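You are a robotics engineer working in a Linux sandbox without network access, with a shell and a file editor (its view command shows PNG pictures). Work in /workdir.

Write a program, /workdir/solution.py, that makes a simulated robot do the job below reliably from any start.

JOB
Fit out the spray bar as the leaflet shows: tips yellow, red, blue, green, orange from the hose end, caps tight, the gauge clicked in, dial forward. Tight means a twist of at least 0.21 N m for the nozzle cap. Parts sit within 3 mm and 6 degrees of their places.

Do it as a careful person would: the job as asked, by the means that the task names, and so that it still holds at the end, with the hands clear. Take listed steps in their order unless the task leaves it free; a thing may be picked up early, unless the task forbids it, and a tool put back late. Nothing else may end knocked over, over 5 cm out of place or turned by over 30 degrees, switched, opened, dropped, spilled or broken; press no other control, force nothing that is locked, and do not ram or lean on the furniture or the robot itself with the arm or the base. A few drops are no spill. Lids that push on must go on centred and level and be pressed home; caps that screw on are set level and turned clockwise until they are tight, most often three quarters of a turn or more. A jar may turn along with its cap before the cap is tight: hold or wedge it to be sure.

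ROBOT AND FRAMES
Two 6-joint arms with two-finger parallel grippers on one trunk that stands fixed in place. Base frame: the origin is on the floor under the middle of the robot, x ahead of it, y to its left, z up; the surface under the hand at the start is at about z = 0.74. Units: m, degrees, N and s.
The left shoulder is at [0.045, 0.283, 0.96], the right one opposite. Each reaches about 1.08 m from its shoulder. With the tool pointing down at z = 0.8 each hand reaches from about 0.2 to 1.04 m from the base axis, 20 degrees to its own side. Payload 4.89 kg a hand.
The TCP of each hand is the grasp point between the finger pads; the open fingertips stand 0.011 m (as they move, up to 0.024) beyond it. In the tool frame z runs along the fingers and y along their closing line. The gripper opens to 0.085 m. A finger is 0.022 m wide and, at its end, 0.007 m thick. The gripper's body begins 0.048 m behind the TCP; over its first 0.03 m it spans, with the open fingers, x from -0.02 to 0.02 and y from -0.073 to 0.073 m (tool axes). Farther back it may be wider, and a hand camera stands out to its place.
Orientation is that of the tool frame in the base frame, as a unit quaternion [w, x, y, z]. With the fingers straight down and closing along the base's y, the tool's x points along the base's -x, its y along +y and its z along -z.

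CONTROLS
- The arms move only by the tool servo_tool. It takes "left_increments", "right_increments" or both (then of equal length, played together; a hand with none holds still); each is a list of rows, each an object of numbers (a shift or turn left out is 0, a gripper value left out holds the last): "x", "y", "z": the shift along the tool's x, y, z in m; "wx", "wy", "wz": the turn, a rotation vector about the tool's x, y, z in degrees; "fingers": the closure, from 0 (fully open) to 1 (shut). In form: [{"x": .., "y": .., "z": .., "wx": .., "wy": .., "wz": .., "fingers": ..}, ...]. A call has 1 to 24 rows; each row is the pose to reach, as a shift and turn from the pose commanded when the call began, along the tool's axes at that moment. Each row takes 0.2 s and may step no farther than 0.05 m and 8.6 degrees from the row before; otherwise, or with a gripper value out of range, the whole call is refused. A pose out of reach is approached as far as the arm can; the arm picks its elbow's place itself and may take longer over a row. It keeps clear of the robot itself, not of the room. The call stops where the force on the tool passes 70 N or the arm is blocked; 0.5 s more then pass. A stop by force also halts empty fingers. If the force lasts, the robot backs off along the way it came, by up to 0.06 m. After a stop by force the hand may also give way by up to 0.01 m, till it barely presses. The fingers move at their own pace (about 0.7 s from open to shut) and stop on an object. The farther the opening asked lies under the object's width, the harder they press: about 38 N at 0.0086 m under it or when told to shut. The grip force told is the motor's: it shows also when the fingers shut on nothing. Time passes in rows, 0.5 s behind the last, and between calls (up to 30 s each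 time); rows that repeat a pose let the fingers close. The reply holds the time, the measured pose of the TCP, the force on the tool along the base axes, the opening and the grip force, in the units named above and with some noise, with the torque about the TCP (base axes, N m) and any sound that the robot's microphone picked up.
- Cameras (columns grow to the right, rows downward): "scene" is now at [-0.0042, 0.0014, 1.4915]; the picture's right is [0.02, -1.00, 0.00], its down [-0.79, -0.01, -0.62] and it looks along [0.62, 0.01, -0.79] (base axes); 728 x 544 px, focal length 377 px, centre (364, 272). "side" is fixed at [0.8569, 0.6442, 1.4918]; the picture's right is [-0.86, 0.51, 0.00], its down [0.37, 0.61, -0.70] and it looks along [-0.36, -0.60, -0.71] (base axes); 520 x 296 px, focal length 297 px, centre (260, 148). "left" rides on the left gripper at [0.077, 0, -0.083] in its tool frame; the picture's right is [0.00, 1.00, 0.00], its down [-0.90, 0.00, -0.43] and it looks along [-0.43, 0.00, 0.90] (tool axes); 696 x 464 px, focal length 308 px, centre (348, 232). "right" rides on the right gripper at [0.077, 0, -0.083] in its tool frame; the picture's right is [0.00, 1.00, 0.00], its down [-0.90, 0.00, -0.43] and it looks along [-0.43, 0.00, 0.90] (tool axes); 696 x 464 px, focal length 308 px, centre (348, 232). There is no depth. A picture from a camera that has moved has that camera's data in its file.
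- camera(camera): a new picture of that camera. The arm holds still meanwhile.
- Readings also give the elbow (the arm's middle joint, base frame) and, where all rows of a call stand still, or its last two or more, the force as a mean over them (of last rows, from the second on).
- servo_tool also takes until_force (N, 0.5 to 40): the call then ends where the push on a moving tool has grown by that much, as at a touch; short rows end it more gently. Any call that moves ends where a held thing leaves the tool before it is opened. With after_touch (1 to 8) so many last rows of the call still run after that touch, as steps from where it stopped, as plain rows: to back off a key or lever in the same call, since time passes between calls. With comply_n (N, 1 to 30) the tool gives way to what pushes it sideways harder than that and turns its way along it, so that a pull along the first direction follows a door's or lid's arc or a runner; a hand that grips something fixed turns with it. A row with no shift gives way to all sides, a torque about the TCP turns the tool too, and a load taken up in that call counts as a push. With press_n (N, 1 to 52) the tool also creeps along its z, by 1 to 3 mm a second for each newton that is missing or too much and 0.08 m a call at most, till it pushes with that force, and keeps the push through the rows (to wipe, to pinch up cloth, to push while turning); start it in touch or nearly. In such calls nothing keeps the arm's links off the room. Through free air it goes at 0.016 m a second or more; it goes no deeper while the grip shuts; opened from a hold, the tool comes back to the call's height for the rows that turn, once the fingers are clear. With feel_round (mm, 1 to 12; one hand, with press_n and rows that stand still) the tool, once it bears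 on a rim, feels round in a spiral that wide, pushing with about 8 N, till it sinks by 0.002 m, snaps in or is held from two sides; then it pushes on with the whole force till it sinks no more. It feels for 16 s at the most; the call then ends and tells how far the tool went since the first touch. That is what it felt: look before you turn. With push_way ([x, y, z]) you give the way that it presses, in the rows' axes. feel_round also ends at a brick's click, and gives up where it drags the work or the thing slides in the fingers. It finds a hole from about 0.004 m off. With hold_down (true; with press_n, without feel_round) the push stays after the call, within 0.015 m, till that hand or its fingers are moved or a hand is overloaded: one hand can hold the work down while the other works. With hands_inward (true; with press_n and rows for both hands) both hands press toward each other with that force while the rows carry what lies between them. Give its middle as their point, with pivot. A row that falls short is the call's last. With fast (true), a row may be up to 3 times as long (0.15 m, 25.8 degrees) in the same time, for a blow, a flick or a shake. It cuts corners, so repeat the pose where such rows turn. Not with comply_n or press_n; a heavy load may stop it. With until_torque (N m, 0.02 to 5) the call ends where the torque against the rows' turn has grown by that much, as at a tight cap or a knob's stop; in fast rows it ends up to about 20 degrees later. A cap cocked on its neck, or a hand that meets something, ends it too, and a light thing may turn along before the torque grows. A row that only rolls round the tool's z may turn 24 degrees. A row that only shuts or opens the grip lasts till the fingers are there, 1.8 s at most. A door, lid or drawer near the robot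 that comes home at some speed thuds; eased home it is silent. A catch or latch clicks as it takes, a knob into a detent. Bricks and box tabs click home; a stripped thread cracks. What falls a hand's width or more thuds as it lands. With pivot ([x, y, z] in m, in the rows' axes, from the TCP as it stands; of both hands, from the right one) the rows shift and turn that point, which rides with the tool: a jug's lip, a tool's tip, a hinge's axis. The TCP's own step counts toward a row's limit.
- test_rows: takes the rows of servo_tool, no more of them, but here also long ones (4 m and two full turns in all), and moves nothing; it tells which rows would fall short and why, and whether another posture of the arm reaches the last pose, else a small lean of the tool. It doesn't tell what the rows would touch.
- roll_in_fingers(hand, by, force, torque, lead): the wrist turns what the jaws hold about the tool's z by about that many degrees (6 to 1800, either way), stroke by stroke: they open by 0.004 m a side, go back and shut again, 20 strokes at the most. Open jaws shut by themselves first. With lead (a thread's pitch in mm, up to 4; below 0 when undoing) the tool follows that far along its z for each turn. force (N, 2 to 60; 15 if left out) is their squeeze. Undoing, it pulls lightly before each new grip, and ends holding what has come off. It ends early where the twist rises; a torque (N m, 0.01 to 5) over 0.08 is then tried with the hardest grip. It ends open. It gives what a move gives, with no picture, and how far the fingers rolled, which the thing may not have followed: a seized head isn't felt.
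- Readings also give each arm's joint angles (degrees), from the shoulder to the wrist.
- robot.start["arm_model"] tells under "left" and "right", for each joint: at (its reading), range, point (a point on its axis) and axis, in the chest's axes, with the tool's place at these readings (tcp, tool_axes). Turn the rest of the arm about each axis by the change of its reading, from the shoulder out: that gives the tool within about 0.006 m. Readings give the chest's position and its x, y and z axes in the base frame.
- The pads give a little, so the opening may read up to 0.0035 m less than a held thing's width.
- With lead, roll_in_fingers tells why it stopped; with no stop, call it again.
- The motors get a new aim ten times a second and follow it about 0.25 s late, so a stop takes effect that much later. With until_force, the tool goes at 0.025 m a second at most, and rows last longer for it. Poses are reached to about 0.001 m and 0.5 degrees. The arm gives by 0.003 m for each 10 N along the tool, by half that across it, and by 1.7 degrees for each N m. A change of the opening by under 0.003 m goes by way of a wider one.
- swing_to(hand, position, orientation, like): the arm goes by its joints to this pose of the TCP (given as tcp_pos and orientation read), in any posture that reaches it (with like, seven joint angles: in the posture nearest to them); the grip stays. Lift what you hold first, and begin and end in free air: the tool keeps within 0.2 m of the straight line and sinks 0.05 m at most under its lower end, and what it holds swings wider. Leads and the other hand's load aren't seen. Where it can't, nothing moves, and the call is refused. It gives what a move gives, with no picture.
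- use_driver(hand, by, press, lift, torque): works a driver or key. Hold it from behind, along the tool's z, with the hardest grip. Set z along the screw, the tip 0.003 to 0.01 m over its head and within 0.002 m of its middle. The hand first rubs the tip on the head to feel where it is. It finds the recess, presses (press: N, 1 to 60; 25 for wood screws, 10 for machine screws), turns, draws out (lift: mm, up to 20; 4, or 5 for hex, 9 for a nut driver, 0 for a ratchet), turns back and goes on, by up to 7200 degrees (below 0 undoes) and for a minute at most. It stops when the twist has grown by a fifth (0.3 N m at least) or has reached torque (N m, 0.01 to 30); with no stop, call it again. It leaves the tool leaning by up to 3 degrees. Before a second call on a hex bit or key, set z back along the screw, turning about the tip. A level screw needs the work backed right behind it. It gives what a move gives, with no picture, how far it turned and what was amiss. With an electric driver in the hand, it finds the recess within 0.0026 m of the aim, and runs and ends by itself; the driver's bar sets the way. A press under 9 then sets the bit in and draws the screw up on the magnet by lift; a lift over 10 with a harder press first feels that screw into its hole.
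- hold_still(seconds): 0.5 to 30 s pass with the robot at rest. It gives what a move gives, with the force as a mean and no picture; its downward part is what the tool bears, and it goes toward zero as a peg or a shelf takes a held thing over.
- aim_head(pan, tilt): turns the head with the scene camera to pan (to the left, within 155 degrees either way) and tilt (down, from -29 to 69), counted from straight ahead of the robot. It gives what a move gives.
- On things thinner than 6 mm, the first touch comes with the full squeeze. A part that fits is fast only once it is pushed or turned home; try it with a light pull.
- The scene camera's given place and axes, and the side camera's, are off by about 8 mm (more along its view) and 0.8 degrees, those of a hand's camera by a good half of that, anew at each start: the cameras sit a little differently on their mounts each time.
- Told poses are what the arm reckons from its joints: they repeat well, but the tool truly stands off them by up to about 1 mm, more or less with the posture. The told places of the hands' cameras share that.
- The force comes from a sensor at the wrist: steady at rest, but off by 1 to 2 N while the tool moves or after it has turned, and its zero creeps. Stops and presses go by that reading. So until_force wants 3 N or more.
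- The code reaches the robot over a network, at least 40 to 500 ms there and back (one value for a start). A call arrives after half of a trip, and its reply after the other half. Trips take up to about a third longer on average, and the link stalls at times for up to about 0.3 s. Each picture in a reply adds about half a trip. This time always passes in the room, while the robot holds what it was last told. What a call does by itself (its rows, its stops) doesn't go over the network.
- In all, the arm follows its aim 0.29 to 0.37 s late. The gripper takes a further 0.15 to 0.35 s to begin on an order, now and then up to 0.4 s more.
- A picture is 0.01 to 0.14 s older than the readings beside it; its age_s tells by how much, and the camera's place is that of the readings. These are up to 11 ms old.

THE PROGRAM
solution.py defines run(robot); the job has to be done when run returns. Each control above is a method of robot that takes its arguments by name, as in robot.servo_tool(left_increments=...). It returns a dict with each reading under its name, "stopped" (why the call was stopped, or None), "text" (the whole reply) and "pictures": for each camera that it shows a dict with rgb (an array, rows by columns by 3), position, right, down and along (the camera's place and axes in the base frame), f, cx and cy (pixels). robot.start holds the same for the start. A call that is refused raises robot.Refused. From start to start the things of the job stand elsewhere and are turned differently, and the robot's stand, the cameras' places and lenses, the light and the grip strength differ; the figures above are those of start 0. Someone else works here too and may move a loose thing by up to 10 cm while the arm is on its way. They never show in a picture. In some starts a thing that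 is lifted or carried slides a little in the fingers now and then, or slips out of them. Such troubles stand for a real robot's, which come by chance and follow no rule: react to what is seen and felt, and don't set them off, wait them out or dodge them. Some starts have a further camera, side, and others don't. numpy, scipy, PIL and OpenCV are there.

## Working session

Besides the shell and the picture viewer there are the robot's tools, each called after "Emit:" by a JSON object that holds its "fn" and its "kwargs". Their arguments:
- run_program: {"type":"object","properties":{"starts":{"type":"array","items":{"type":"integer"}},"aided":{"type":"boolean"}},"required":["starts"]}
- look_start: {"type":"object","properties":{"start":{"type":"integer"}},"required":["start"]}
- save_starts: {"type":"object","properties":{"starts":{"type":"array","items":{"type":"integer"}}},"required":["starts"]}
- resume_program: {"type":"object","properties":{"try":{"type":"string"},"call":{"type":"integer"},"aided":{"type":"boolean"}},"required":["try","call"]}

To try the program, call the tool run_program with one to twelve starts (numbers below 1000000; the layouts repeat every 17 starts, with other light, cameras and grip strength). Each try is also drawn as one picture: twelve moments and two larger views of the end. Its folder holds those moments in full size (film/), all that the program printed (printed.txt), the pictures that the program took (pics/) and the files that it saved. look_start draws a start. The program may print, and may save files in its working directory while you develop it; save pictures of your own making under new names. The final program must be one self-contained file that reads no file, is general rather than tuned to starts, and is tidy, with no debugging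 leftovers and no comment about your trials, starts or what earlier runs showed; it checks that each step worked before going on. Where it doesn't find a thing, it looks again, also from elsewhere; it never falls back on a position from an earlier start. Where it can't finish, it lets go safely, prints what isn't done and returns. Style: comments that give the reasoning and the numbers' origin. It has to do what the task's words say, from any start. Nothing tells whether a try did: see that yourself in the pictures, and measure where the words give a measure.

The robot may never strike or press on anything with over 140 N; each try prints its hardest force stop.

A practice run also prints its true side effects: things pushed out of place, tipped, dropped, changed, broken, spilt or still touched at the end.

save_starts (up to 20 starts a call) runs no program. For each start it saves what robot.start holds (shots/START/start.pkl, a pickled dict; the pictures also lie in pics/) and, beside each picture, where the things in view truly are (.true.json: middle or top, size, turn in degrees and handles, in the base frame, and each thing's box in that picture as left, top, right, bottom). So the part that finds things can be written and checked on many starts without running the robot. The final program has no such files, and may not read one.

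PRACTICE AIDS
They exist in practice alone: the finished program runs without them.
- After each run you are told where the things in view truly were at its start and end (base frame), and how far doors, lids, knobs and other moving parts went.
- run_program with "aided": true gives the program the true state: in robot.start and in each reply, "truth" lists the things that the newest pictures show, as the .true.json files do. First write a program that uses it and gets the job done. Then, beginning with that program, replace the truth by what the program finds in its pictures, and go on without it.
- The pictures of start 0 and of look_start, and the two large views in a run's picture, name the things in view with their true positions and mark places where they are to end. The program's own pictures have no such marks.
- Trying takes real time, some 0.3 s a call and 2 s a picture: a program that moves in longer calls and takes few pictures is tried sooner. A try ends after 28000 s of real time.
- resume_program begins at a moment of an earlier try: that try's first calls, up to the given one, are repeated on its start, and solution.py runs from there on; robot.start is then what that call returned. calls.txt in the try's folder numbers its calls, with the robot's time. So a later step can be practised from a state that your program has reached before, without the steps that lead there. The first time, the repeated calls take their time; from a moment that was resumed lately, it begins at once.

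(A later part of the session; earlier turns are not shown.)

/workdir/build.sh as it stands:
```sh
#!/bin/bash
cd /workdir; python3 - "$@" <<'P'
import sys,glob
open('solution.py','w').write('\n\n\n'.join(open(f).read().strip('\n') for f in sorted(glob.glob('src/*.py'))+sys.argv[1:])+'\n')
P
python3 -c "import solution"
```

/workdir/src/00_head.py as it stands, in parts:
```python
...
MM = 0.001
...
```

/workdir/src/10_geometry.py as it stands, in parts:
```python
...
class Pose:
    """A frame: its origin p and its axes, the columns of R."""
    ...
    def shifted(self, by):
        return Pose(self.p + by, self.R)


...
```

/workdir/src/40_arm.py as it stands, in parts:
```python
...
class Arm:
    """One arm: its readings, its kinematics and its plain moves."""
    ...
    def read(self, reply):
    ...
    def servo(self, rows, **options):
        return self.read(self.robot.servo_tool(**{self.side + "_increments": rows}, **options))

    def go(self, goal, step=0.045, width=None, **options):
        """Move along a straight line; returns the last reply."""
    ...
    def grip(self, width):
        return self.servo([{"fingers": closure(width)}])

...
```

View /workdir/dev/sheet.png

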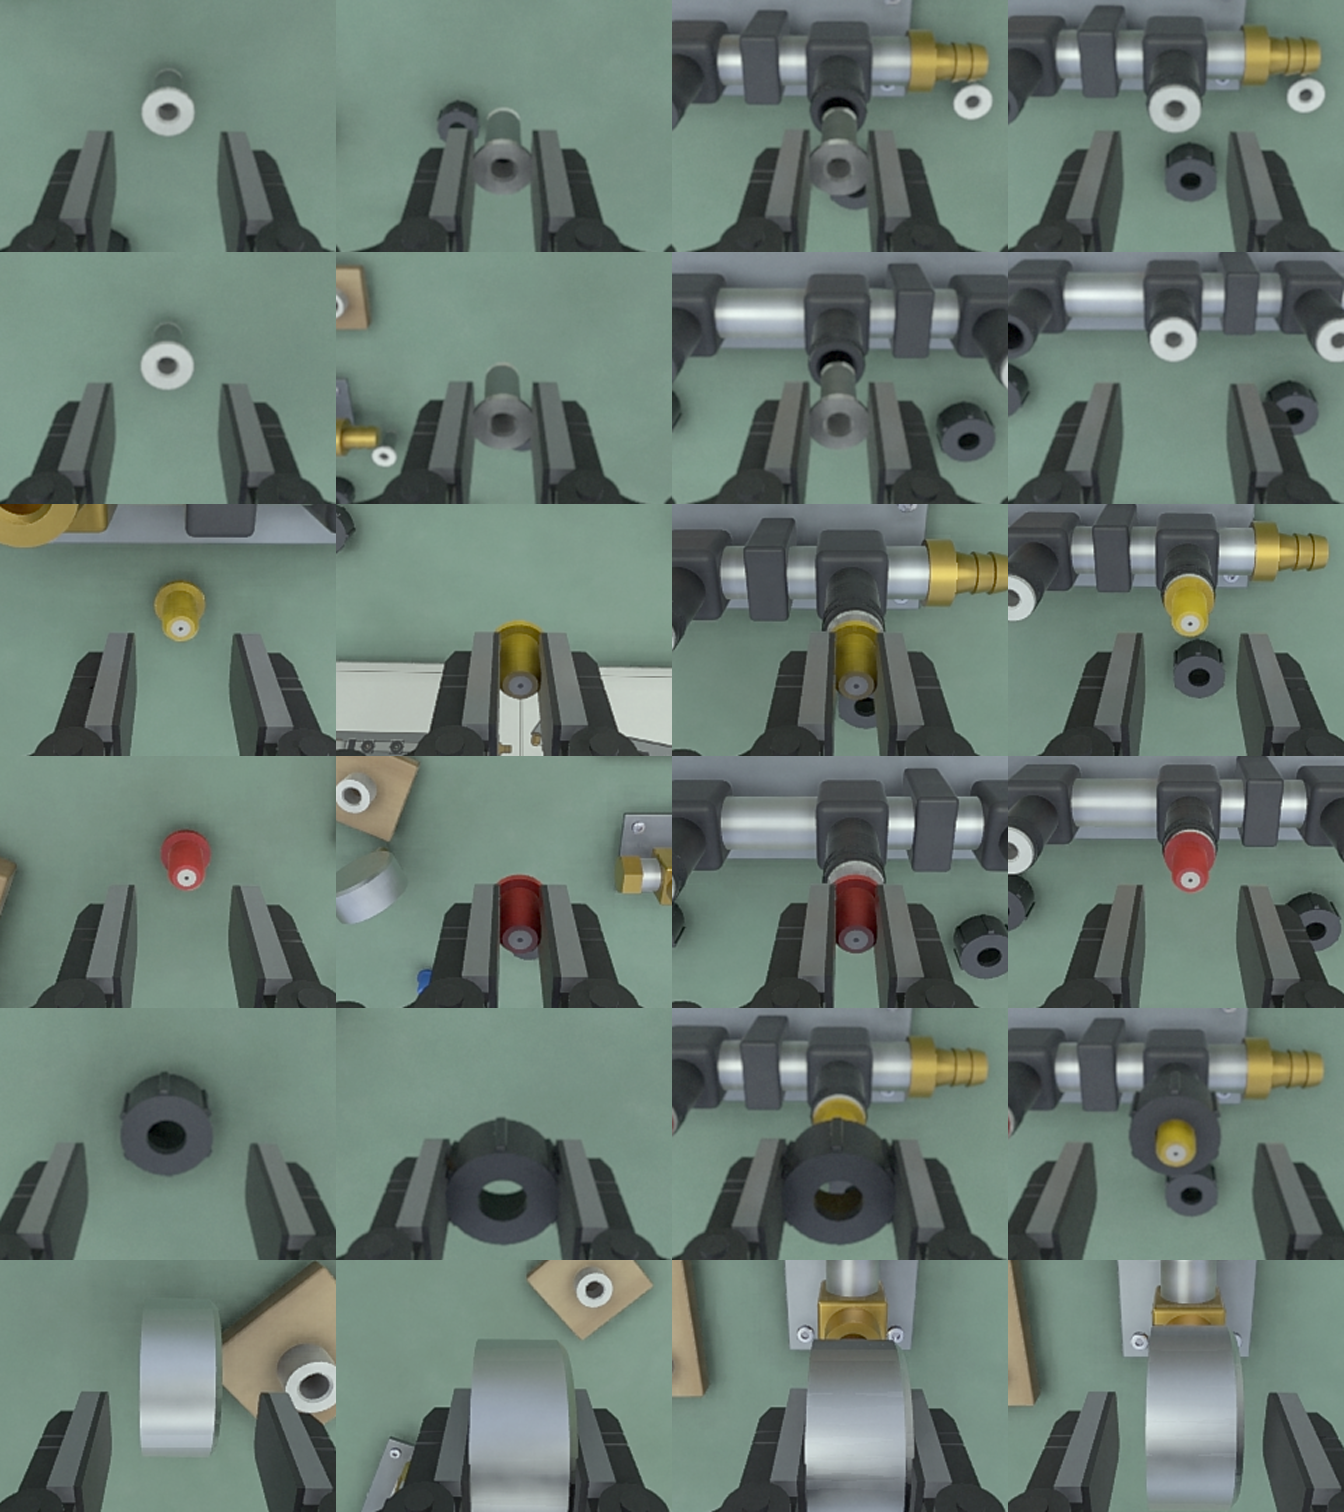

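```bash
cd /workdir && cat > dev/t_cap.py <<'E'
np.set_printoptions(suppress=True,linewidth=200,precision=4)
def brief(r): return {k:v for k,v in r.items() if not k.startswith(('left','right','chest','head','text','pict','truth'))}
def run(robot):
    a = Arm(robot, "left")
    def cap():
        t = robot.camera(camera='left')['truth']
        return [(x['name'][-8:],x['yaw'], x['foot_top_z'], x['tilt']) for x in t if np.hypot(*(np.array(x['centre'])-a.pose.p)[:2])<0.01]
    print(cap(), a.pose.p)
    for k in range(10):
        r = a.read(robot.roll_in_fingers(hand='left', by=120, force=15, torque=0.3, lead=2))
        print(brief(r), a.pose.p, a.moment, cap())
E
./build.sh dev/t_cap.py
```

```text
(no output)
```

Emit:
{"fn": "resume_program", "kwargs": {"try": "009_start1", "call": 203, "aided": true}}

```text
start 1: the program ran to its end; ended at 419 s after 21 calls; force stops 0; side effects: none; picture: runs/010_start1/film.png
truly, at the start (base frame, m): nozzle strainer middle [0.425, -0.071, 0.754], turned 100.0 degrees; yellow nozzle tip middle [0.669, -0.12, 0.751], turned -18.0 degrees; nozzle strainer middle [0.638, 0.249, 0.754], turned -171.0 degrees; red nozzle tip middle [0.54, -0.259, 0.751], turned -131.0 degrees; nozzle strainer middle [0.533, 0.389, 0.754], turned 68.0 degrees; blue nozzle tip middle [0.733, -0.33, 0.751], turned -131.0 degrees; nozzle strainer middle [0.72, 0.312, 0.754], turned 84.0 degrees; green nozzle tip middle [0.477, -0.202, 0.751], turned -109.0 degrees; nozzle strainer middle [0.484, 0.342, 0.754], turned 151.0 degrees; orange nozzle tip middle [0.572, 0.108, 0.751], turned 10.0 degrees; nozzle cap middle [0.625, 0.356, 0.749], turned 3.0 degrees; nozzle cap middle [0.699, 0.194, 0.749], turned 123.0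 degrees; nozzle cap middle [0.408, 0.2, 0.749], turned 72.0 degrees; nozzle cap middle [0.686, 0.013, 0.749], turned -115.0 degrees; nozzle cap middle [0.687, -0.245, 0.749], turned 139.0 degrees; pressure gauge middle [0.615, -0.354, 0.776], turned 113.0 degrees
truly, at the end (base frame, m): nozzle strainer middle [0.615, -0.075, 0.81], turned 103.0 degrees; yellow nozzle tip middle [0.615, 0.185, 0.831], turned -10.0 degrees; nozzle strainer middle [0.615, -0.01, 0.81], turned -165.0 degrees; red nozzle tip middle [0.615, 0.12, 0.831], turned -131.0 degrees; nozzle strainer middle [0.615, 0.185, 0.81], turned 73.0 degrees; blue nozzle tip middle [0.614, 0.055, 0.831], turned -121.0 degrees; nozzle strainer middle [0.614, 0.055, 0.81], turned 82.0 degrees; green nozzle tip middle [0.614, -0.01, 0.831], turned -109.0 degrees; nozzle strainer middle [0.615, 0.12, 0.81], turned 151.0 degrees; orange nozzle tip middle [0.615, -0.074, 0.831], turned 10.0 degrees; nozzle cap middle [0.615, 0.185, 0.822], turned -11.0 degrees; nozzle cap middle [0.699, 0.194, 0.749], turned 123.0 degrees; nozzle cap middle [0.408, 0.2, 0.749], turned 72.0 degrees; nozzle cap middle [0.686, 0.013, 0.749], turned -115.0 degrees; nozzle cap middle [0.687, -0.245, 0.749], turned 139.0 degrees; pressure gauge middle [0.615, -0.354, 0.776], turned 113.0 degrees
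.82, 0.842], 0), ('strainer', 73.0, [0.796, 0.824], 0), ('zzle cap', 2.0, [0.82, 0.837], 0)] [0.6144 0.1848 0.8466]
{'stopped': None, 'time': 274.6, 'fingers rolled': 120.0, 'strokes': 2} [0.6157 0.1856 0.846 ] [ 0.18 -0.34 -0.08] [('zzle tip', -10.0, [0.82, 0.842], 0), ('strainer', 73.0, [0.796, 0.824], 0), ('zzle cap', -118.0, [0.819, 0.836], 0)]
{'stopped': None, 'time': 290.9, 'fingers rolled': 120.0, 'strokes': 2} [0.6149 0.1843 0.846 ] [ 0.09 -0.28 -0.1 ] [('zzle tip', -10.0, [0.82, 0.842], 0), ('strainer', 73.0, [0.796, 0.824], 0), ('zzle cap', 121.0, [0.818, 0.836], 0)]
{'stopped': None, 'time': 307.7, 'fingers rolled': 120.0, 'strokes': 2} [0.6154 0.1849 0.8449] [ 0.14 -0.37 -0.1 ] [('zzle tip', -10.0, [0.82, 0.842], 0), ('strainer', 73.0, [0.796, 0.824], 0), ('zzle cap', 1.0, [0.818, 0.835], 0)]
{'stopped': None, 'time': 324.3, 'fingers rolled': 120.0, 'strokes': 2} [0.6153 0.1848 0.8444] [ 0.21 -0.35 -0.1 ] [('zzle tip', -10.0, [0.82, 0.842], 0), ('strainer', 73.0, [0.796, 0.824], 0), ('zzle cap', -119.0, [0.817, 0.834], 0)]
{'stopped': None, 'time': 340.3, 'fingers rolled': 120.0, 'strokes': 2} [0.6153 0.1848 0.844 ] [ 0.12 -0.42 -0.09] [('zzle tip', -10.0, [0.82, 0.842], 0), ('strainer', 73.0, [0.796, 0.824], 0), ('zzle cap', 121.0, [0.816, 0.834], 0)]
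{'stopped': None, 'time': 356.8, 'fingers rolled': 120.0, 'strokes': 2} [0.6153 0.1849 0.8435] [ 0.1  -0.34 -0.1 ] [('zzle tip', -10.0, [0.82, 0.842], 0), ('strainer', 73.0, [0.796, 0.824], 0), ('zzle cap', 1.0, [0.816, 0.833], 0)]
{'stopped': None, 'time': 372.8, 'fingers rolled': 120.0, 'strokes': 2} [0.6151 0.1845 0.8429] [ 0.06 -0.33 -0.1 ] [('zzle tip', -10.0, [0.82, 0.842], 0), ('strainer', 73.0, [0.796, 0.824], 0), ('zzle cap', -119.0, [0.815, 0.832], 0)]
{'stopped': None, 'time': 389.0, 'fingers rolled': 120.0, 'strokes': 2} [0.6153 0.1847 0.8425] [ 0.19 -0.29 -0.1 ] [('zzle tip', -10.0, [0.82, 0.842], 0), ('strainer', 73.0, [0.796, 0.824], 0), ('zzle cap', 121.0, [0.814, 0.832], 0)]
{'stopped': None, 'time': 405.0, 'fingers rolled': 120.0, 'strokes': 2} [0.6155 0.1846 0.8421] [ 0.14 -0.41 -0.1 ] [('zzle tip', -10.0, [0.82, 0.842], 0), ('strainer', 73.0, [0.796, 0.824], 0), ('zzle cap', 1.0, [0.814, 0.831], 0)]
{'stopped': 'the twist at the wrist rose to the torque asked for', 'time': 418.6, 'fingers rolled': 9.0, 'strokes': 2} [0.6155 0.1847 0.8422] [ 0.08 -0.41 -0.09] [('zzle tip', -10.0, [0.82, 0.842], 0), ('strainer', 73.0, [0.796, 0.824], 0), ('zzle cap', -11.0, [0.814, 0.831], 0)]
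```

```bash
cd /workdir && cat > dev/t_cap.py <<'E'
np.set_printoptions(suppress=True,linewidth=200,precision=4)
def brief(r): return {k:v for k,v in r.items() if not k.startswith(('left','right','chest','head','text','pict','truth'))}
def run(robot):
    a = Arm(robot, "left")
    def cap():
        t = robot.camera(camera='left')['truth']
        return [(x['yaw'], x['foot_top_z'], x['tilt']) for x in t if np.hypot(*(np.array(x['centre'])-a.pose.p)[:2])<0.01 and 'cap' in x['name']]
    print(cap(), a.pose.p)
    for tq in (0.1,0.15,0.2,0.25,0.3,0.35,0.4,0.5,0.6,0.8,1.0):
        r = a.read(robot.roll_in_fingers(hand='left', by=60, force=15, torque=tq, lead=2))
        print(tq,brief(r), a.pose.p[2], cap())
E
./build.sh dev/t_cap.py; tail -5 runs/010_start1/calls.txt
```

```text
220 389.1 s camera
221 405.0 s roll_in_fingers
222 405.1 s camera
223 418.6 s roll_in_fingers
224 418.7 s camera
```

Emit:
{"fn": "resume_program", "kwargs": {"try": "010_start1", "call": 222, "aided": true}}

```text
start 1: the program ran to its end; ended at 566 s after 23 calls; force stops 0; side effects: none; picture: runs/011_start1/film.png
truly, at the start (base frame, m): nozzle strainer middle [0.425, -0.071, 0.754], turned 100.0 degrees; yellow nozzle tip middle [0.669, -0.12, 0.751], turned -18.0 degrees; nozzle strainer middle [0.638, 0.249, 0.754], turned -171.0 degrees; red nozzle tip middle [0.54, -0.259, 0.751], turned -131.0 degrees; nozzle strainer middle [0.533, 0.389, 0.754], turned 68.0 degrees; blue nozzle tip middle [0.733, -0.33, 0.751], turned -131.0 degrees; nozzle strainer middle [0.72, 0.312, 0.754], turned 84.0 degrees; green nozzle tip middle [0.477, -0.202, 0.751], turned -109.0 degrees; nozzle strainer middle [0.484, 0.342, 0.754], turned 151.0 degrees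; orange nozzle tip middle [0.572, 0.108, 0.751], turned 10.0 degrees; nozzle cap middle [0.625, 0.356, 0.749], turned 3.0 degrees; nozzle cap middle [0.699, 0.194, 0.749], turned 123.0 degrees; nozzle cap middle [0.408, 0.2, 0.749], turned 72.0 degrees; nozzle cap middle [0.686, 0.013, 0.749], turned -115.0 degrees; nozzle cap middle [0.687, -0.245, 0.749], turned 139.0 degrees; pressure gauge middle [0.615, -0.354, 0.776], turned 113.0 degrees
truly, at the end (base frame, m): yellow nozzle tip middle [0.615, 0.185, 0.831], turned -11.0 degrees; nozzle strainer middle [0.615, -0.01, 0.81], turned -165.0 degrees; red nozzle tip middle [0.615, 0.12, 0.831], turned -131.0 degrees; blue nozzle tip middle [0.614, 0.055, 0.831], turned -121.0 degrees; nozzle strainer middle [0.614, 0.055, 0.81], turned 82.0 degrees; green nozzle tip middle [0.614, -0.01, 0.831], turned -109.0 degrees; nozzle strainer middle [0.615, 0.12, 0.81], turned 151.0 degrees; orange nozzle tip middle [0.615, -0.074, 0.831], turned 10.0 degrees; nozzle cap middle [0.615, 0.185, 0.822], turned -19.0 degrees; nozzle cap middle [0.699, 0.194, 0.749], turned 123.0 degrees; nozzle cap middle [0.408, 0.2, 0.749], turned 72.0 degrees; nozzle cap middle [0.686, 0.013, 0.749], turned -115.0 degrees; nozzle cap middle [0.687, -0.245, 0.749], turned 139.0 degrees; pressure gauge middle [0.615, -0.354, 0.776], turned 113.0 degrees; strainer holder middle [0.515, 0.145, 0.751], turned -90.0 degrees; tip holder middle [0.515, -0.105, 0.75], turned -90.0 degrees
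[(1.0, [0.814, 0.831], 0)] [0.6155 0.1848 0.8422]
0.1 {'stopped': 'the twist at the wrist rose to the torque asked for', 'time': 418.6, 'fingers rolled': 1.0, 'strokes': 2} 0.8423 [(-1.0, [0.814, 0.831], 0)]
0.15 {'stopped': 'the twist at the wrist rose to the torque asked for', 'time': 431.3, 'fingers rolled': 1.0, 'strokes': 2} 0.8424 [(-5.0, [0.814, 0.831], 0)]
0.2 {'stopped': 'the twist at the wrist rose to the torque asked for', 'time': 443.9, 'fingers rolled': 0.0, 'strokes': 2} 0.8425 [(-7.0, [0.814, 0.831], 0)]
0.25 {'stopped': 'the twist at the wrist rose to the torque asked for', 'time': 456.8, 'fingers rolled': 0.0, 'strokes': 2} 0.8426 [(-8.0, [0.814, 0.831], 0)]
0.3 {'stopped': 'the twist at the wrist rose to the torque asked for', 'time': 469.4, 'fingers rolled': 0.0, 'strokes': 2} 0.8426 [(-10.0, [0.814, 0.831], 0)]
0.35 {'stopped': 'the twist at the wrist rose to the torque asked for', 'time': 482.9, 'fingers rolled': 0.0, 'strokes': 2} 0.8428 [(-14.0, [0.814, 0.831], 0)]
0.4 {'stopped': 'the twist at the wrist rose to the torque asked for', 'time': 497.1, 'fingers rolled': 0.0, 'strokes': 2} 0.8428 [(-15.0, [0.814, 0.831], 0)]
0.5 {'stopped': None, 'time': 521.8, 'fingers rolled': 60.0, 'strokes': 3} 0.8429 [(-17.0, [0.814, 0.831], 0)]
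0.6 {'stopped': None, 'time': 536.3, 'fingers rolled': 60.0, 'strokes': 1} 0.8429 [(-18.0, [0.814, 0.831], 0)]
0.8 {'stopped': None, 'time': 551.0, 'fingers rolled': 60.0, 'strokes': 1} 0.843 [(-18.0, [0.814, 0.831], 0)]
1.0 {'stopped': None, 'time': 565.8, 'fingers rolled': 60.0, 'strokes': 1} 0.8428 [(-19.0, [0.814, 0.831], 0)]
```

```bash
cd /workdir
cat > dev/t_cap.py <<'E'
np.set_printoptions(suppress=True,linewidth=200,precision=4)
def brief(r): return {k:(v if k!='stopped' or not v else v[30:60]) for k,v in r.items() if not k.startswith(('left','right','chest','head','text','pict','truth'))}
def run(robot):
    a = Arm(robot, "right")
    def g():
        t = robot.camera(camera='right')['truth']
        return [(x['yaw'], x['foot_top_z'], x['tilt']) for x in t if 'pressure' in x['name']]
    print(g(), a.pose.p)
    r = a.go(a.pose.shifted([0,0,-0.03]), until_force=5); print(brief(r), a.pose.p, a.force, g())
    for f in (5,10,15,20,25,30,35):
        r = a.servo([{}] * 8, press_n=f); print(f,brief(r), a.pose.p, a.force, g())
    for k in range(8):
        r = a.servo([{'z':-0.0015}]*3); print(brief(r), a.pose.p, a.force, g())
E
./build.sh dev/t_cap.py
```

```text
(no output)
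```

Emit:
{"fn": "resume_program", "kwargs": {"try": "009_start1", "call": 293, "aided": true}}

```text
start 1: the program ran to its end; ended at 659 s after 33 calls; force stops 0; side effects: spray gauge is still touched; picture: runs/012_start1/film.png
truly, at the start (base frame, m): nozzle strainer middle [0.425, -0.071, 0.754], turned 100.0 degrees; yellow nozzle tip middle [0.669, -0.12, 0.751], turned -18.0 degrees; nozzle strainer middle [0.638, 0.249, 0.754], turned -171.0 degrees; red nozzle tip middle [0.54, -0.259, 0.751], turned -131.0 degrees; nozzle strainer middle [0.533, 0.389, 0.754], turned 68.0 degrees; blue nozzle tip middle [0.733, -0.33, 0.751], turned -131.0 degrees; nozzle strainer middle [0.72, 0.312, 0.754], turned 84.0 degrees; green nozzle tip middle [0.477, -0.202, 0.751], turned -109.0 degrees; nozzle strainer middle [0.484, 0.342, 0.754], turned 151.0 degrees; orange nozzle tip middle [0.572, 0.108, 0.751], turned 10.0 degrees; nozzle cap middle [0.625, 0.356, 0.749], turned 3.0 degrees; nozzle cap middle [0.699, 0.194, 0.749], turned 123.0 degrees; nozzle cap middle [0.408, 0.2, 0.749], turned 72.0 degrees; nozzle cap middle [0.686, 0.013, 0.749], turned -115.0 degrees; nozzle cap middle [0.687, -0.245, 0.749], turned 139.0 degrees; pressure gauge middle [0.615, -0.354, 0.776], turned 113.0 degrees
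truly, at the end (base frame, m): yellow nozzle tip middle [0.615, 0.185, 0.831], turned -10.0 degrees; red nozzle tip middle [0.615, 0.121, 0.831], turned -131.0 degrees; nozzle strainer middle [0.615, 0.185, 0.81], turned 73.0 degrees; blue nozzle tip middle [0.614, 0.055, 0.831], turned -121.0 degrees; nozzle strainer middle [0.614, 0.055, 0.81], turned 82.0 degrees; green nozzle tip middle [0.615, -0.01, 0.831], turned -109.0 degrees; nozzle strainer middle [0.615, 0.12, 0.81], turned 151.0 degrees; orange nozzle tip middle [0.615, -0.075, 0.831], turned 10.0 degrees; nozzle cap middle [0.615, 0.185, 0.824], turned 0.0 degrees; nozzle cap middle [0.615, 0.055, 0.824], turned 121.0 degrees; nozzle cap middle [0.615, 0.12, 0.824], turned 71.0 degrees; nozzle cap middle [0.615, -0.01, 0.824], turned -120.0 degrees; nozzle cap middle [0.615, -0.075, 0.824], turned 138.0 degrees; pressure gauge middle [0.615, -0.15, 0.829], turned -90.0 degrees; tip holder middle [0.515, -0.105, 0.75], turned -90.0 degrees; gauge holder middle [0.562, -0.361, 0.754], turned -115.0 degrees
[(-90.0, [0.81, 0.883], 1)] [ 0.6146 -0.1497  0.8728]
{'stopped': ' the force on the tool changed', 'time': 630.2, 'heard': 'snap', 'stopped in row 1 (right hand)': "the force on the tool changed by as much as was asked; the commanded pose now lies on the row's line, as far along as the tool got"} [ 0.615  -0.1495  0.8546] [-0.8  4.  -1.6] [(-90.0, [0.792, 0.864], 0)]
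5 {'stopped': None, 'time': 632.7} [ 0.615  -0.1495  0.8546] [-1.5  3.   2.8] [(-90.0, [0.792, 0.864], 0)]
10 {'stopped': None, 'time': 635.1} [ 0.6151 -0.1495  0.8546] [-3.   2.2  9.7] [(-90.0, [0.792, 0.864], 0)]
15 {'stopped': None, 'time': 637.5} [ 0.6151 -0.1495  0.8546] [-3.9  1.7 14.1] [(-90.0, [0.792, 0.864], 0)]
20 {'stopped': None, 'time': 640.0} [ 0.6151 -0.1495  0.8545] [-5.7  1.1 18.6] [(-90.0, [0.792, 0.864], 0)]
25 {'stopped': None, 'time': 642.4} [ 0.6149 -0.1497  0.849 ] [-5.9 -2.1 20.7] [(-90.0, [0.792, 0.864], 0)]
30 {'stopped': None, 'time': 644.9} [ 0.6146 -0.1498  0.835 ] [-4.9  1.4 20.4] [(-90.0, [0.792, 0.864], 0)]
35 {'stopped': None, 'time': 647.3} [ 0.6148 -0.1498  0.8283] [-8.9 -0.5 34.2] [(-90.0, [0.792, 0.864], 0)]
{'stopped': None, 'time': 648.7} [ 0.6147 -0.1498  0.8283] [-8.2 -0.1 30. ] [(-90.0, [0.792, 0.864], 0)]
{'stopped': None, 'time': 650.2} [ 0.6147 -0.1498  0.8283] [-7.4  0.2 27.9] [(-90.0, [0.792, 0.864], 0)]
{'stopped': None, 'time': 651.6} [ 0.6147 -0.1498  0.8283] [-6.6  0.4 23.1] [(-90.0, [0.792, 0.864], 0)]
{'stopped': None, 'time': 653.0} [ 0.6147 -0.1498  0.8283] [-5.8  0.6 20.5] [(-90.0, [0.792, 0.864], 0)]
{'stopped': None, 'time': 654.5, 'heard': 'pop'} [ 0.6149 -0.1498  0.8286] [-3.5  1.4 16.8] [(-90.0, [0.792, 0.865], 0)]
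{'stopped': None, 'time': 655.9} [ 0.615  -0.1498  0.8286] [-3.1  1.6 14.3] [(-90.0, [0.792, 0.865], 0)]
{'stopped': None, 'time': 657.4} [ 0.6147 -0.1498  0.829 ] [-3.7  1.7 12. ] [(-90.0, [0.793, 0.865], 0)]
{'stopped': None, 'time': 658.8} [ 0.6147 -0.1498  0.829 ] [-2.6  2.   9.4] [(-90.0, [0.793, 0.865], 0)]
```

```bash
cd /workdir && cat > dev/t_cap.py <<'E'
np.set_printoptions(suppress=True,linewidth=200,precision=4)
def brief(r): return {k:(v if k!='stopped' or not v else v[30:60]) for k,v in r.items() if k in ('stopped','heard','right_mean force')}
def run(robot):
    a = Arm(robot, "right")
    def g():
        t = robot.camera(camera='right')['truth']
        return [(x['yaw'], x['foot_top_z'], x['tilt']) for x in t if 'pressure' in x['name']]
    print(g(), a.pose.p)
    a.servo([{'z':0.010}])
    for k in range(11):
        r = a.servo([{'z':0.001}]*3); print(brief(r), a.pose.p[2])
    print(g())
    for k in range(12):
        r = a.servo([{'z':-0.001}]*3); print(brief(r), a.pose.p[2])
    print(g())
    r = a.go(a.pose.shifted([0,0,-0.03]), until_force=8); print(brief(r), a.pose.p, a.force, g())
    r = a.go(a.pose.shifted([0,0,0.004]), until_force=3); print(brief(r), a.pose.p, a.force, g())
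    r=a.grip(0.04); print(brief(r)); r=a.go(a.pose.shifted([0,0,0.08])); print(brief(r),g())
E
./build.sh dev/t_cap.py
```

```text
(no output)
```

Emit:
{"fn": "resume_program", "kwargs": {"try": "009_start1", "call": 293, "aided": true}}

```text
start 1: the program ran to its end; ended at 665 s after 34 calls; force stops 0; side effects: none; picture: runs/013_start1/film.png
truly, at the start (base frame, m): nozzle strainer middle [0.425, -0.071, 0.754], turned 100.0 degrees; yellow nozzle tip middle [0.669, -0.12, 0.751], turned -18.0 degrees; nozzle strainer middle [0.638, 0.249, 0.754], turned -171.0 degrees; red nozzle tip middle [0.54, -0.259, 0.751], turned -131.0 degrees; nozzle strainer middle [0.533, 0.389, 0.754], turned 68.0 degrees; blue nozzle tip middle [0.733, -0.33, 0.751], turned -131.0 degrees; nozzle strainer middle [0.72, 0.312, 0.754], turned 84.0 degrees; green nozzle tip middle [0.477, -0.202, 0.751], turned -109.0 degrees; nozzle strainer middle [0.484, 0.342, 0.754], turned 151.0 degrees; orange nozzle tip middle [0.572, 0.108, 0.751], turned 10.0 degrees; nozzle cap middle [0.625, 0.356, 0.749], turned 3.0 degrees; nozzle cap middle [0.699, 0.194, 0.749], turned 123.0 degrees; nozzle cap middle [0.408, 0.2, 0.749], turned 72.0 degrees; nozzle cap middle [0.686, 0.013, 0.749], turned -115.0 degrees; nozzle cap middle [0.687, -0.245, 0.749], turned 139.0 degrees; pressure gauge middle [0.615, -0.354, 0.776], turned 113.0 degrees
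truly, at the end (base frame, m): yellow nozzle tip middle [0.615, 0.185, 0.831], turned -10.0 degrees; red nozzle tip middle [0.615, 0.121, 0.831], turned -131.0 degrees; orange nozzle tip middle [0.615, -0.075, 0.831], turned 10.0 degrees; nozzle cap middle [0.615, 0.185, 0.824], turned 0.0 degrees; nozzle cap middle [0.615, 0.055, 0.824], turned 121.0 degrees; nozzle cap middle [0.615, 0.12, 0.824], turned 71.0 degrees; nozzle cap middle [0.615, -0.01, 0.824], turned -120.0 degrees; nozzle cap middle [0.615, -0.075, 0.824], turned 138.0 degrees; pressure gauge middle [0.615, -0.15, 0.828], turned -90.0 degrees; tip holder middle [0.515, -0.105, 0.75], turned -90.0 degrees; gauge holder middle [0.562, -0.361, 0.754], turned -115.0 degrees; leaflet middle [0.898, -0.064, 0.873], turned -91.0 degrees; strainer holder middle [0.515, 0.145, 0.751], turned -90.0 degrees
[(-90.0, [0.81, 0.883], 1)] [ 0.6145 -0.1499  0.8729]
{'stopped': None, 'right_mean force': [-0.04, -1.26, 1.13]} 0.8615
{'stopped': None, 'right_mean force': [-0.1, -1.3, 0.97]} 0.8611
{'stopped': None, 'right_mean force': [-0.1, -1.21, 1.53]} 0.8599
{'stopped': None, 'right_mean force': [-0.03, -1.54, 1.41]} 0.8586
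{'stopped': None, 'right_mean force': [-0.16, -1.44, 1.31]} 0.8583
{'stopped': None, 'right_mean force': [0.05, -1.5, 1.12]} 0.8567
{'stopped': None, 'right_mean force': [0.25, -1.29, 1.68]} 0.8558
{'stopped': None, 'right_mean force': [-0.18, -1.67, 3.59]} 0.8555
{'stopped': None, 'right_mean force': [0.0, -1.61, 4.3]} 0.8555
{'stopped': None, 'right_mean force': [0.31, 0.05, 5.08], 'heard': 'snap'} 0.8546
{'stopped': None, 'right_mean force': [-0.16, 1.87, 7.02]} 0.8546
[(-90.0, [0.792, 0.864], 0)]
{'stopped': None, 'right_mean force': [-0.07, 1.97, 7.0]} 0.8546
{'stopped': None, 'right_mean force': [0.41, 1.97, 4.6]} 0.8546
{'stopped': None, 'right_mean force': [0.91, 2.11, 2.49]} 0.8546
{'stopped': None, 'right_mean force': [1.39, 2.21, 0.28]} 0.8546
{'stopped': None, 'right_mean force': [1.86, 2.26, -1.94]} 0.8546
{'stopped': None, 'right_mean force': [2.33, 2.47, -4.27]} 0.8546
{'stopped': None, 'right_mean force': [-0.35, 0.36, 0.32], 'heard': 'pop'} 0.8584
{'stopped': None, 'right_mean force': [-0.56, -0.48, 0.13]} 0.8594
{'stopped': None, 'right_mean force': [-0.11, -1.21, 0.48]} 0.8608
{'stopped': None, 'right_mean force': [0.02, -1.53, 0.5]} 0.8614
{'stopped': None, 'right_mean force': [-0.07, -1.5, 0.86]} 0.8631
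{'stopped': None, 'right_mean force': [0.18, -1.2, 0.94]} 0.8637
[(-90.0, [0.801, 0.873], 0)]
{'stopped': ' the force on the tool changed', 'heard': 'snap'} [ 0.6148 -0.1496  0.8547] [ 0.1  0.2 -0.1] [(-90.0, [0.792, 0.864], 0)]
{'stopped': ' the force on the tool changed'} [ 0.6148 -0.1496  0.8547] [ 0.3  0.4 -0.4] [(-90.0, [0.792, 0.864], 0)]
{'stopped': None, 'right_mean force': [0.34, 0.44, 0.19]}
{'stopped': None} [(-90.0, [0.792, 0.864], 0)]
```

```bash
cd /workdir
grep -n camera runs/009_start1/calls.txt | cut -d: -f1 | tr '\n' ' '
cat > dev/t_tol.py <<'E'
np.set_printoptions(suppress=True,linewidth=200,precision=1)
def settle(a, g, **o):
    r = a.go(g, **o)
    for _ in range(3):
        if r['stopped'] or np.abs(a.pose.p - g.p).max() < 0.0006: break
        r = a.go(g, **o)
    return r
def run(robot):
    side = 'left' if robot.start['left_grip_force']>5 else 'right'
    a = Arm(robot, side)
    def g():
        t = robot.camera(camera=side)['truth']
        t = sorted(t,key=lambda x:np.linalg.norm(np.array(x['centre'])-a.pose.p))[0]
        return t['centre'], t['tilt']
    home = Pose(np.round(a.pose.p,3), a.pose.R); print(g(), home.p*1000)
    depth = {17:0.022,12:0.009,30:0.028,22:0.012}[round(a.width*1000)]
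    for d in ((0,0),(1,0),(-1,0),(0,1),(0,-1),(1,1),(-1,-1),(2,0),(-2,0),(0,2),(0,-2),(3,0),(0,3)):
        settle(a, home.shifted(np.r_[d,0]*MM)); p0=a.pose.p.copy()
        r = a.servo([{'z':depth}], until_force=8)
        p=a.pose.p.copy(); f=a.force
        settle(a, home.shifted(np.r_[d,0]*MM))
        print(d,(p0-home.p)*1000, bool(r['stopped']), (p-home.p)*1000, f, r.get('heard'), g())
E
./build.sh dev/t_tol.py
```

```text
3 5 7 9 11 13 15 18 20 22 24 26 28 32 36 39 43 47 51 54 58 62 67 72 76 80 84 87 91 96 100 104 108 112 117 121 125 129 135 139 143 147 151 155 159 163 167 171 175 180 184 187 191 195 199 202 207 211 215 219 224 228 232 235 240 244 250 254 259 265 269 272 277 281 287 293 299 
```

Emit:
{"fn": "resume_program", "kwargs": {"try": "009_start1", "call": 39, "aided": true}}

```text
start 1: the program ran to its end; ended at 124 s after 70 calls; force stops 0; side effects: spray strainer is still touched; picture: runs/014_start1/film.png
truly, at the start (base frame, m): nozzle strainer middle [0.425, -0.071, 0.754], turned 100.0 degrees; yellow nozzle tip middle [0.669, -0.12, 0.751], turned -18.0 degrees; nozzle strainer middle [0.638, 0.249, 0.754], turned -171.0 degrees; red nozzle tip middle [0.54, -0.259, 0.751], turned -131.0 degrees; nozzle strainer middle [0.533, 0.389, 0.754], turned 68.0 degrees; blue nozzle tip middle [0.733, -0.33, 0.751], turned -131.0 degrees; nozzle strainer middle [0.72, 0.312, 0.754], turned 84.0 degrees; green nozzle tip middle [0.477, -0.202, 0.751], turned -109.0 degrees; nozzle strainer middle [0.484, 0.342, 0.754], turned 151.0 degrees; orange nozzle tip middle [0.572, 0.108, 0.751], turned 10.0 degrees; nozzle cap middle [0.625, 0.356, 0.749], turned 3.0 degrees; nozzle cap middle [0.699, 0.194, 0.749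], turned 123.0 degrees; nozzle cap middle [0.408, 0.2, 0.749], turned 72.0 degrees; nozzle cap middle [0.686, 0.013, 0.749], turned -115.0 degrees; nozzle cap middle [0.687, -0.245, 0.749], turned 139.0 degrees; pressure gauge middle [0.615, -0.354, 0.776], turned 113.0 degrees
truly, at the end (base frame, m): nozzle strainer middle [0.425, -0.071, 0.754], turned 100.0 degrees; yellow nozzle tip middle [0.669, -0.12, 0.751], turned -18.0 degrees; nozzle strainer middle [0.638, 0.249, 0.754], turned -171.0 degrees; red nozzle tip middle [0.54, -0.259, 0.751], turned -131.0 degrees; nozzle strainer middle [0.613, 0.189, 0.839], turned 75.0 degrees; nozzle strainer middle [0.72, 0.312, 0.754], turned 84.0 degrees; green nozzle tip middle [0.477, -0.202, 0.751], turned -109.0 degrees; nozzle strainer middle [0.484, 0.342, 0.754], turned 151.0 degrees; orange nozzle tip middle [0.572, 0.108, 0.751], turned 10.0 degrees; nozzle cap middle [0.625, 0.356, 0.749], turned 3.0 degrees; nozzle cap middle [0.699, 0.194, 0.749], turned 123.0 degrees; nozzle cap middle [0.408, 0.2, 0.749], turned 72.0 degrees; nozzle cap middle [0.686, 0.013, 0.749], turned -115.0 degrees; nozzle cap middle [0.687, -0.245, 0.749], turned 139.0 degrees; pressure gauge middle [0.615, -0.354, 0.776], turned 113.0 degrees; strainer holder middle [0.515, 0.145, 0.751], turned -90.0 degrees
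([0.615, 0.186, 0.839], 1) [616. 186. 871.]
(0, 0) [ 0.4 -0.4  0.4] False [ -0.3  -0.3 -21.9] [ 0.1 -0.5  0.1] None ([0.616, 0.186, 0.838], 3)
(1, 0) [ 0.6 -0.4  0. ] False [  0.3  -0.6 -22.4] [-1.7 -0.4  0.7] None ([0.616, 0.186, 0.838], 6)
(-1, 0) [-0.8 -0.5  0. ] False [ -1.1  -0.6 -21.5] [ 0.  -0.9  0.1] None ([0.615, 0.186, 0.838], 2)
(0, 1) [0.4 1.1 0.5] False [ -0.8  -0.1 -21.6] [-1.8 -3.   1.4] None ([0.616, 0.186, 0.838], 5)
(0, -1) [ 0.4 -1.2  0.5] False [  0.3  -0.5 -21.3] [0.  2.8 1.3] None ([0.616, 0.185, 0.837], 3)
(1, 1) [ 1.4  1.2 -0.4] False [ -0.2  -0.1 -21.7] [-1.9 -3.2  1.9] None ([0.616, 0.186, 0.838], 6)
(-1, -1) [-0.7 -1.2  0.4] False [ -0.7  -0.7 -22. ] [0.2 0.3 0.3] None ([0.615, 0.185, 0.838], 2)
(2, 0) [ 2.  -0.6  0.3] True [ 1.7 -0.5 -2.7] [ 0.1  0.1 -0.3] None ([0.616, 0.186, 0.838], 5)
(-2, 0) [-2.4  0.1  0.2] True [-1.7 -0.1 -2.6] [0.3 0.3 0.4] None ([0.612, 0.186, 0.838], 9)
(0, 2) [0.1 1.8 0.4] True [-0.1  1.8 -3.4] [0.7 0.  0.3] None ([0.615, 0.187, 0.839], 6)
(0, -2) [ 0.3 -2.6  0.5] True [ 1.  -2.  -4.5] [ 0.   0.1 -0.3] None ([0.615, 0.184, 0.838], 5)
(3, 0) [ 2.5  0.3 -0.4] True [  2.2  -0.5 -16.4] [-1.7 -0.6 -1.6] None ([0.617, 0.186, 0.838], 10)
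(0, 3) [ 0.   3.5 -0.1] True [ 0.9  3.  -2.5] [ 0.7 -0.4  0.5] None ([0.613, 0.189, 0.839], 13)
```

Emit:
{"fn": "resume_program", "kwargs": {"try": "009_start1", "call": 135, "aided": true}}

```text
start 1: the program ran to its end; ended at 222 s after 61 calls; force stops 0; side effects: spray tip is still touched; picture: runs/015_start1/film.png
truly, at the start (base frame, m): nozzle strainer middle [0.425, -0.071, 0.754], turned 100.0 degrees; yellow nozzle tip middle [0.669, -0.12, 0.751], turned -18.0 degrees; nozzle strainer middle [0.638, 0.249, 0.754], turned -171.0 degrees; red nozzle tip middle [0.54, -0.259, 0.751], turned -131.0 degrees; nozzle strainer middle [0.533, 0.389, 0.754], turned 68.0 degrees; blue nozzle tip middle [0.733, -0.33, 0.751], turned -131.0 degrees; nozzle strainer middle [0.72, 0.312, 0.754], turned 84.0 degrees; green nozzle tip middle [0.477, -0.202, 0.751], turned -109.0 degrees; nozzle strainer middle [0.484, 0.342, 0.754], turned 151.0 degrees; orange nozzle tip middle [0.572, 0.108, 0.751], turned 10.0 degrees; nozzle cap middle [0.625, 0.356, 0.749], turned 3.0 degrees; nozzle cap middle [0.699, 0.194, 0.749], turned 123.0 degrees; nozzle cap middle [0.408, 0.2, 0.749], turned 72.0 degrees; nozzle cap middle [0.686, 0.013, 0.749], turned -115.0 degrees; nozzle cap middle [0.687, -0.245, 0.749], turned 139.0 degrees; pressure gauge middle [0.615, -0.354, 0.776], turned 113.0 degrees
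truly, at the end (base frame, m): nozzle strainer middle [0.616, -0.075, 0.81], turned 101.0 degrees; yellow nozzle tip middle [0.614, 0.185, 0.831], turned -17.0 degrees; nozzle strainer middle [0.615, -0.01, 0.81], turned -165.0 degrees; red nozzle tip middle [0.539, -0.255, 0.926], turned -131.0 degrees; nozzle strainer middle [0.614, 0.185, 0.81], turned 73.0 degrees; blue nozzle tip middle [0.733, -0.33, 0.751], turned -131.0 degrees; nozzle strainer middle [0.615, 0.055, 0.81], turned 82.0 degrees; green nozzle tip middle [0.477, -0.202, 0.751], turned -109.0 degrees; nozzle strainer middle [0.615, 0.12, 0.81], turned 150.0 degrees; orange nozzle tip middle [0.572, 0.108, 0.751], turned 10.0 degrees; nozzle cap middle [0.625, 0.356, 0.749], turned 3.0 degrees; nozzle cap middle [0.699, 0.194, 0.749], turned 123.0 degrees; nozzle cap middle [0.408, 0.2, 0.749], turned 72.0 degrees; nozzle cap middle [0.686, 0.013, 0.749], turned -115.0 degrees; nozzle cap middle [0.687, -0.245, 0.749], turned 139.0 degrees; pressure gauge middle [0.615, -0.354, 0.776], turned 113.0 degrees
([0.539, -0.259, 0.926], 1) [ 539. -258.  947.]
(0, 0) [ 0.3 -0.5  0.2] False [ 0.3 -0.7 -8.5] [ 0.1 -0.1  0.5] None ([0.538, -0.258, 0.926], 1)
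(1, 0) [ 1.2  0.4 -0.1] False [ 1.3  0.3 -9.4] [ 0.6 -0.3  0.2] None ([0.539, -0.259, 0.927], 1)
(-1, 0) [-1.   0.5  0.4] False [-1.   0.6 -9.3] [ 0.3 -0.1 -0.1] None ([0.537, -0.259, 0.927], 1)
(0, 1) [0.3 0.6 0.2] False [ 0.4  1.6 -8.7] [0.7 0.7 0.3] None ([0.539, -0.257, 0.926], 1)
(0, -1) [ 0.3 -0.9 -0.1] False [ 0.3 -0.7 -8.5] [-0.2  0.1  0.2] None ([0.539, -0.259, 0.926], 1)
(1, 1) [ 0.9  1.3 -0.2] False [ 0.9  1.4 -9.4] [ 0.  -0.4  0.1] None ([0.539, -0.258, 0.927], 1)
(-1, -1) [-1.3 -0.8 -0.5] False [-1.2 -1.3 -9.6] [ 0.7 -0.1  0. ] None ([0.537, -0.259, 0.926], 1)
(2, 0) [1.9 0.  0.3] False [ 2.   0.2 -9.2] [0.3 0.  0.4] None ([0.54, -0.258, 0.926], 1)
(-2, 0) [-1.6  0.  -0.1] False [-1.9 -0.2 -8.6] [-0.7  0.3  0.3] None ([0.537, -0.258, 0.926], 0)
(0, 2) [ 0.   2.4 -0.2] False [ 0.   2.3 -8.9] [0.3 0.4 0.1] None ([0.538, -0.256, 0.926], 0)
(0, -2) [ 0.3 -2.2  0. ] False [-0.5 -2.1 -9.4] [0.3 0.1 0.7] None ([0.538, -0.26, 0.927], 0)
(3, 0) [ 3.5  0.3 -0.3] False [ 3.6  0.2 -8.7] [ 0.8  0.  -0.1] None ([0.541, -0.258, 0.926], 0)
(0, 3) [ 0.5  2.4 -0.2] False [ 0.2  2.2 -9.6] [-0.8  0.3 -0.1] None ([0.538, -0.255, 0.926], 0)
```

Emit:
{"fn": "resume_program", "kwargs": {"try": "009_start1", "call": 202, "aided": true}}

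```text
start 1: the program ran to its end; ended at 322 s after 69 calls; force stops 0; side effects: spray cap is still touched; picture: runs/016_start1/film.png
truly, at the start (base frame, m): nozzle strainer middle [0.425, -0.071, 0.754], turned 100.0 degrees; yellow nozzle tip middle [0.669, -0.12, 0.751], turned -18.0 degrees; nozzle strainer middle [0.638, 0.249, 0.754], turned -171.0 degrees; red nozzle tip middle [0.54, -0.259, 0.751], turned -131.0 degrees; nozzle strainer middle [0.533, 0.389, 0.754], turned 68.0 degrees; blue nozzle tip middle [0.733, -0.33, 0.751], turned -131.0 degrees; nozzle strainer middle [0.72, 0.312, 0.754], turned 84.0 degrees; green nozzle tip middle [0.477, -0.202, 0.751], turned -109.0 degrees; nozzle strainer middle [0.484, 0.342, 0.754], turned 151.0 degrees; orange nozzle tip middle [0.572, 0.108, 0.751], turned 10.0 degrees; nozzle cap middle [0.625, 0.356, 0.749], turned 3.0 degrees; nozzle cap middle [0.699, 0.194, 0.749], turned 123.0 degrees; nozzle cap middle [0.408, 0.2, 0.749], turned 72.0 degrees; nozzle cap middle [0.686, 0.013, 0.749], turned -115.0 degrees; nozzle cap middle [0.687, -0.245, 0.749], turned 139.0 degrees; pressure gauge middle [0.615, -0.354, 0.776], turned 113.0 degrees
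truly, at the end (base frame, m): yellow nozzle tip middle [0.616, 0.185, 0.831], turned -18.0 degrees; red nozzle tip middle [0.614, 0.121, 0.831], turned -131.0 degrees; nozzle strainer middle [0.616, 0.185, 0.81], turned 72.0 degrees; blue nozzle tip middle [0.614, 0.055, 0.831], turned -131.0 degrees; nozzle strainer middle [0.615, 0.055, 0.81], turned 82.0 degrees; green nozzle tip middle [0.614, -0.01, 0.831], turned -109.0 degrees; nozzle strainer middle [0.614, 0.121, 0.81], turned 149.0 degrees; orange nozzle tip middle [0.615, -0.075, 0.831], turned 11.0 degrees; nozzle cap middle [0.618, 0.187, 0.848], turned 0.0 degrees; nozzle cap middle [0.699, 0.194, 0.749], turned 123.0 degrees; nozzle cap middle [0.408, 0.2, 0.749], turned 72.0 degrees; nozzle cap middle [0.686, 0.013, 0.749], turned -115.0 degrees; nozzle cap middle [0.687, -0.245, 0.749], turned 139.0 degrees; pressure gauge middle [0.615, -0.354, 0.776], turned 113.0 degrees; strainer holder middle [0.515, 0.145, 0.751], turned -90.0 degrees; tip holder middle [0.515, -0.105, 0.75], turned -90.0 degrees
([0.618, 0.185, 0.85], 1) [616. 185. 874.]
(0, 0) [ 0.3 -0.1  0. ] True [  0.7  -0.2 -12.3] [-0.1  0.4  1.1] None ([0.618, 0.185, 0.85], 1)
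(1, 0) [ 0.7  0.  -0.3] True [  0.9  -0.2 -12.3] [ 0.4 -0.1  1.4] None ([0.62, 0.185, 0.85], 1)
(-1, 0) [-1.   0.5 -0.2] True [ -1.5   0.5 -19.3] [0.3 0.4 0.2] None ([0.618, 0.185, 0.851], 1)
(0, 1) [0.3 1.1 0.3] True [  0.5   1.  -13.4] [ 0.1 -0.1  0.6] None ([0.619, 0.186, 0.85], 1)
(0, -1) [ 0.1 -0.7  0. ] True [  0.3  -0.8 -13.1] [-0.3 -0.1  1.3] None ([0.619, 0.184, 0.85], 1)
(1, 1) [0.8 0.8 0.1] True [  1.2   0.7 -12.6] [0.  0.2 1.7] None ([0.62, 0.186, 0.85], 1)
(-1, -1) [-0.8 -1.1  0.1] True [ -1.4  -1.4 -18.5] [0.3 0.6 0.6] None ([0.617, 0.184, 0.85], 2)
(2, 0) [ 2.  -0.1 -0.4] True [  2.3  -0.1 -12.4] [ 0.5 -0.4  1.2] None ([0.621, 0.185, 0.85], 2)
(-2, 0) [-2.  -0.1 -0.2] True [ -3.3  -0.2 -21.9] [-2.8 -0.9  0.9] None ([0.617, 0.185, 0.849], 0)
(0, 2) [-0.3  1.8  0.3] True [  0.    1.7 -11.2] [-0.8 -0.3  0.4] None ([0.618, 0.187, 0.849], 0)
(0, -2) [-0.4 -2.2  0.4] True [ -0.1  -2.2 -11.2] [-0.3  0.2  0.9] None ([0.618, 0.183, 0.849], 0)
(3, 0) [ 3.1 -0.2  0.3] True [  2.8  -0.4 -10.5] [-0.2  0.3  0.8] None ([0.621, 0.185, 0.848], 1)
(0, 3) [-0.1  2.7  0.1] True [  0.1   2.2 -11. ] [ 0.1 -0.3  0.6] None ([0.618, 0.187, 0.848], 1)
```

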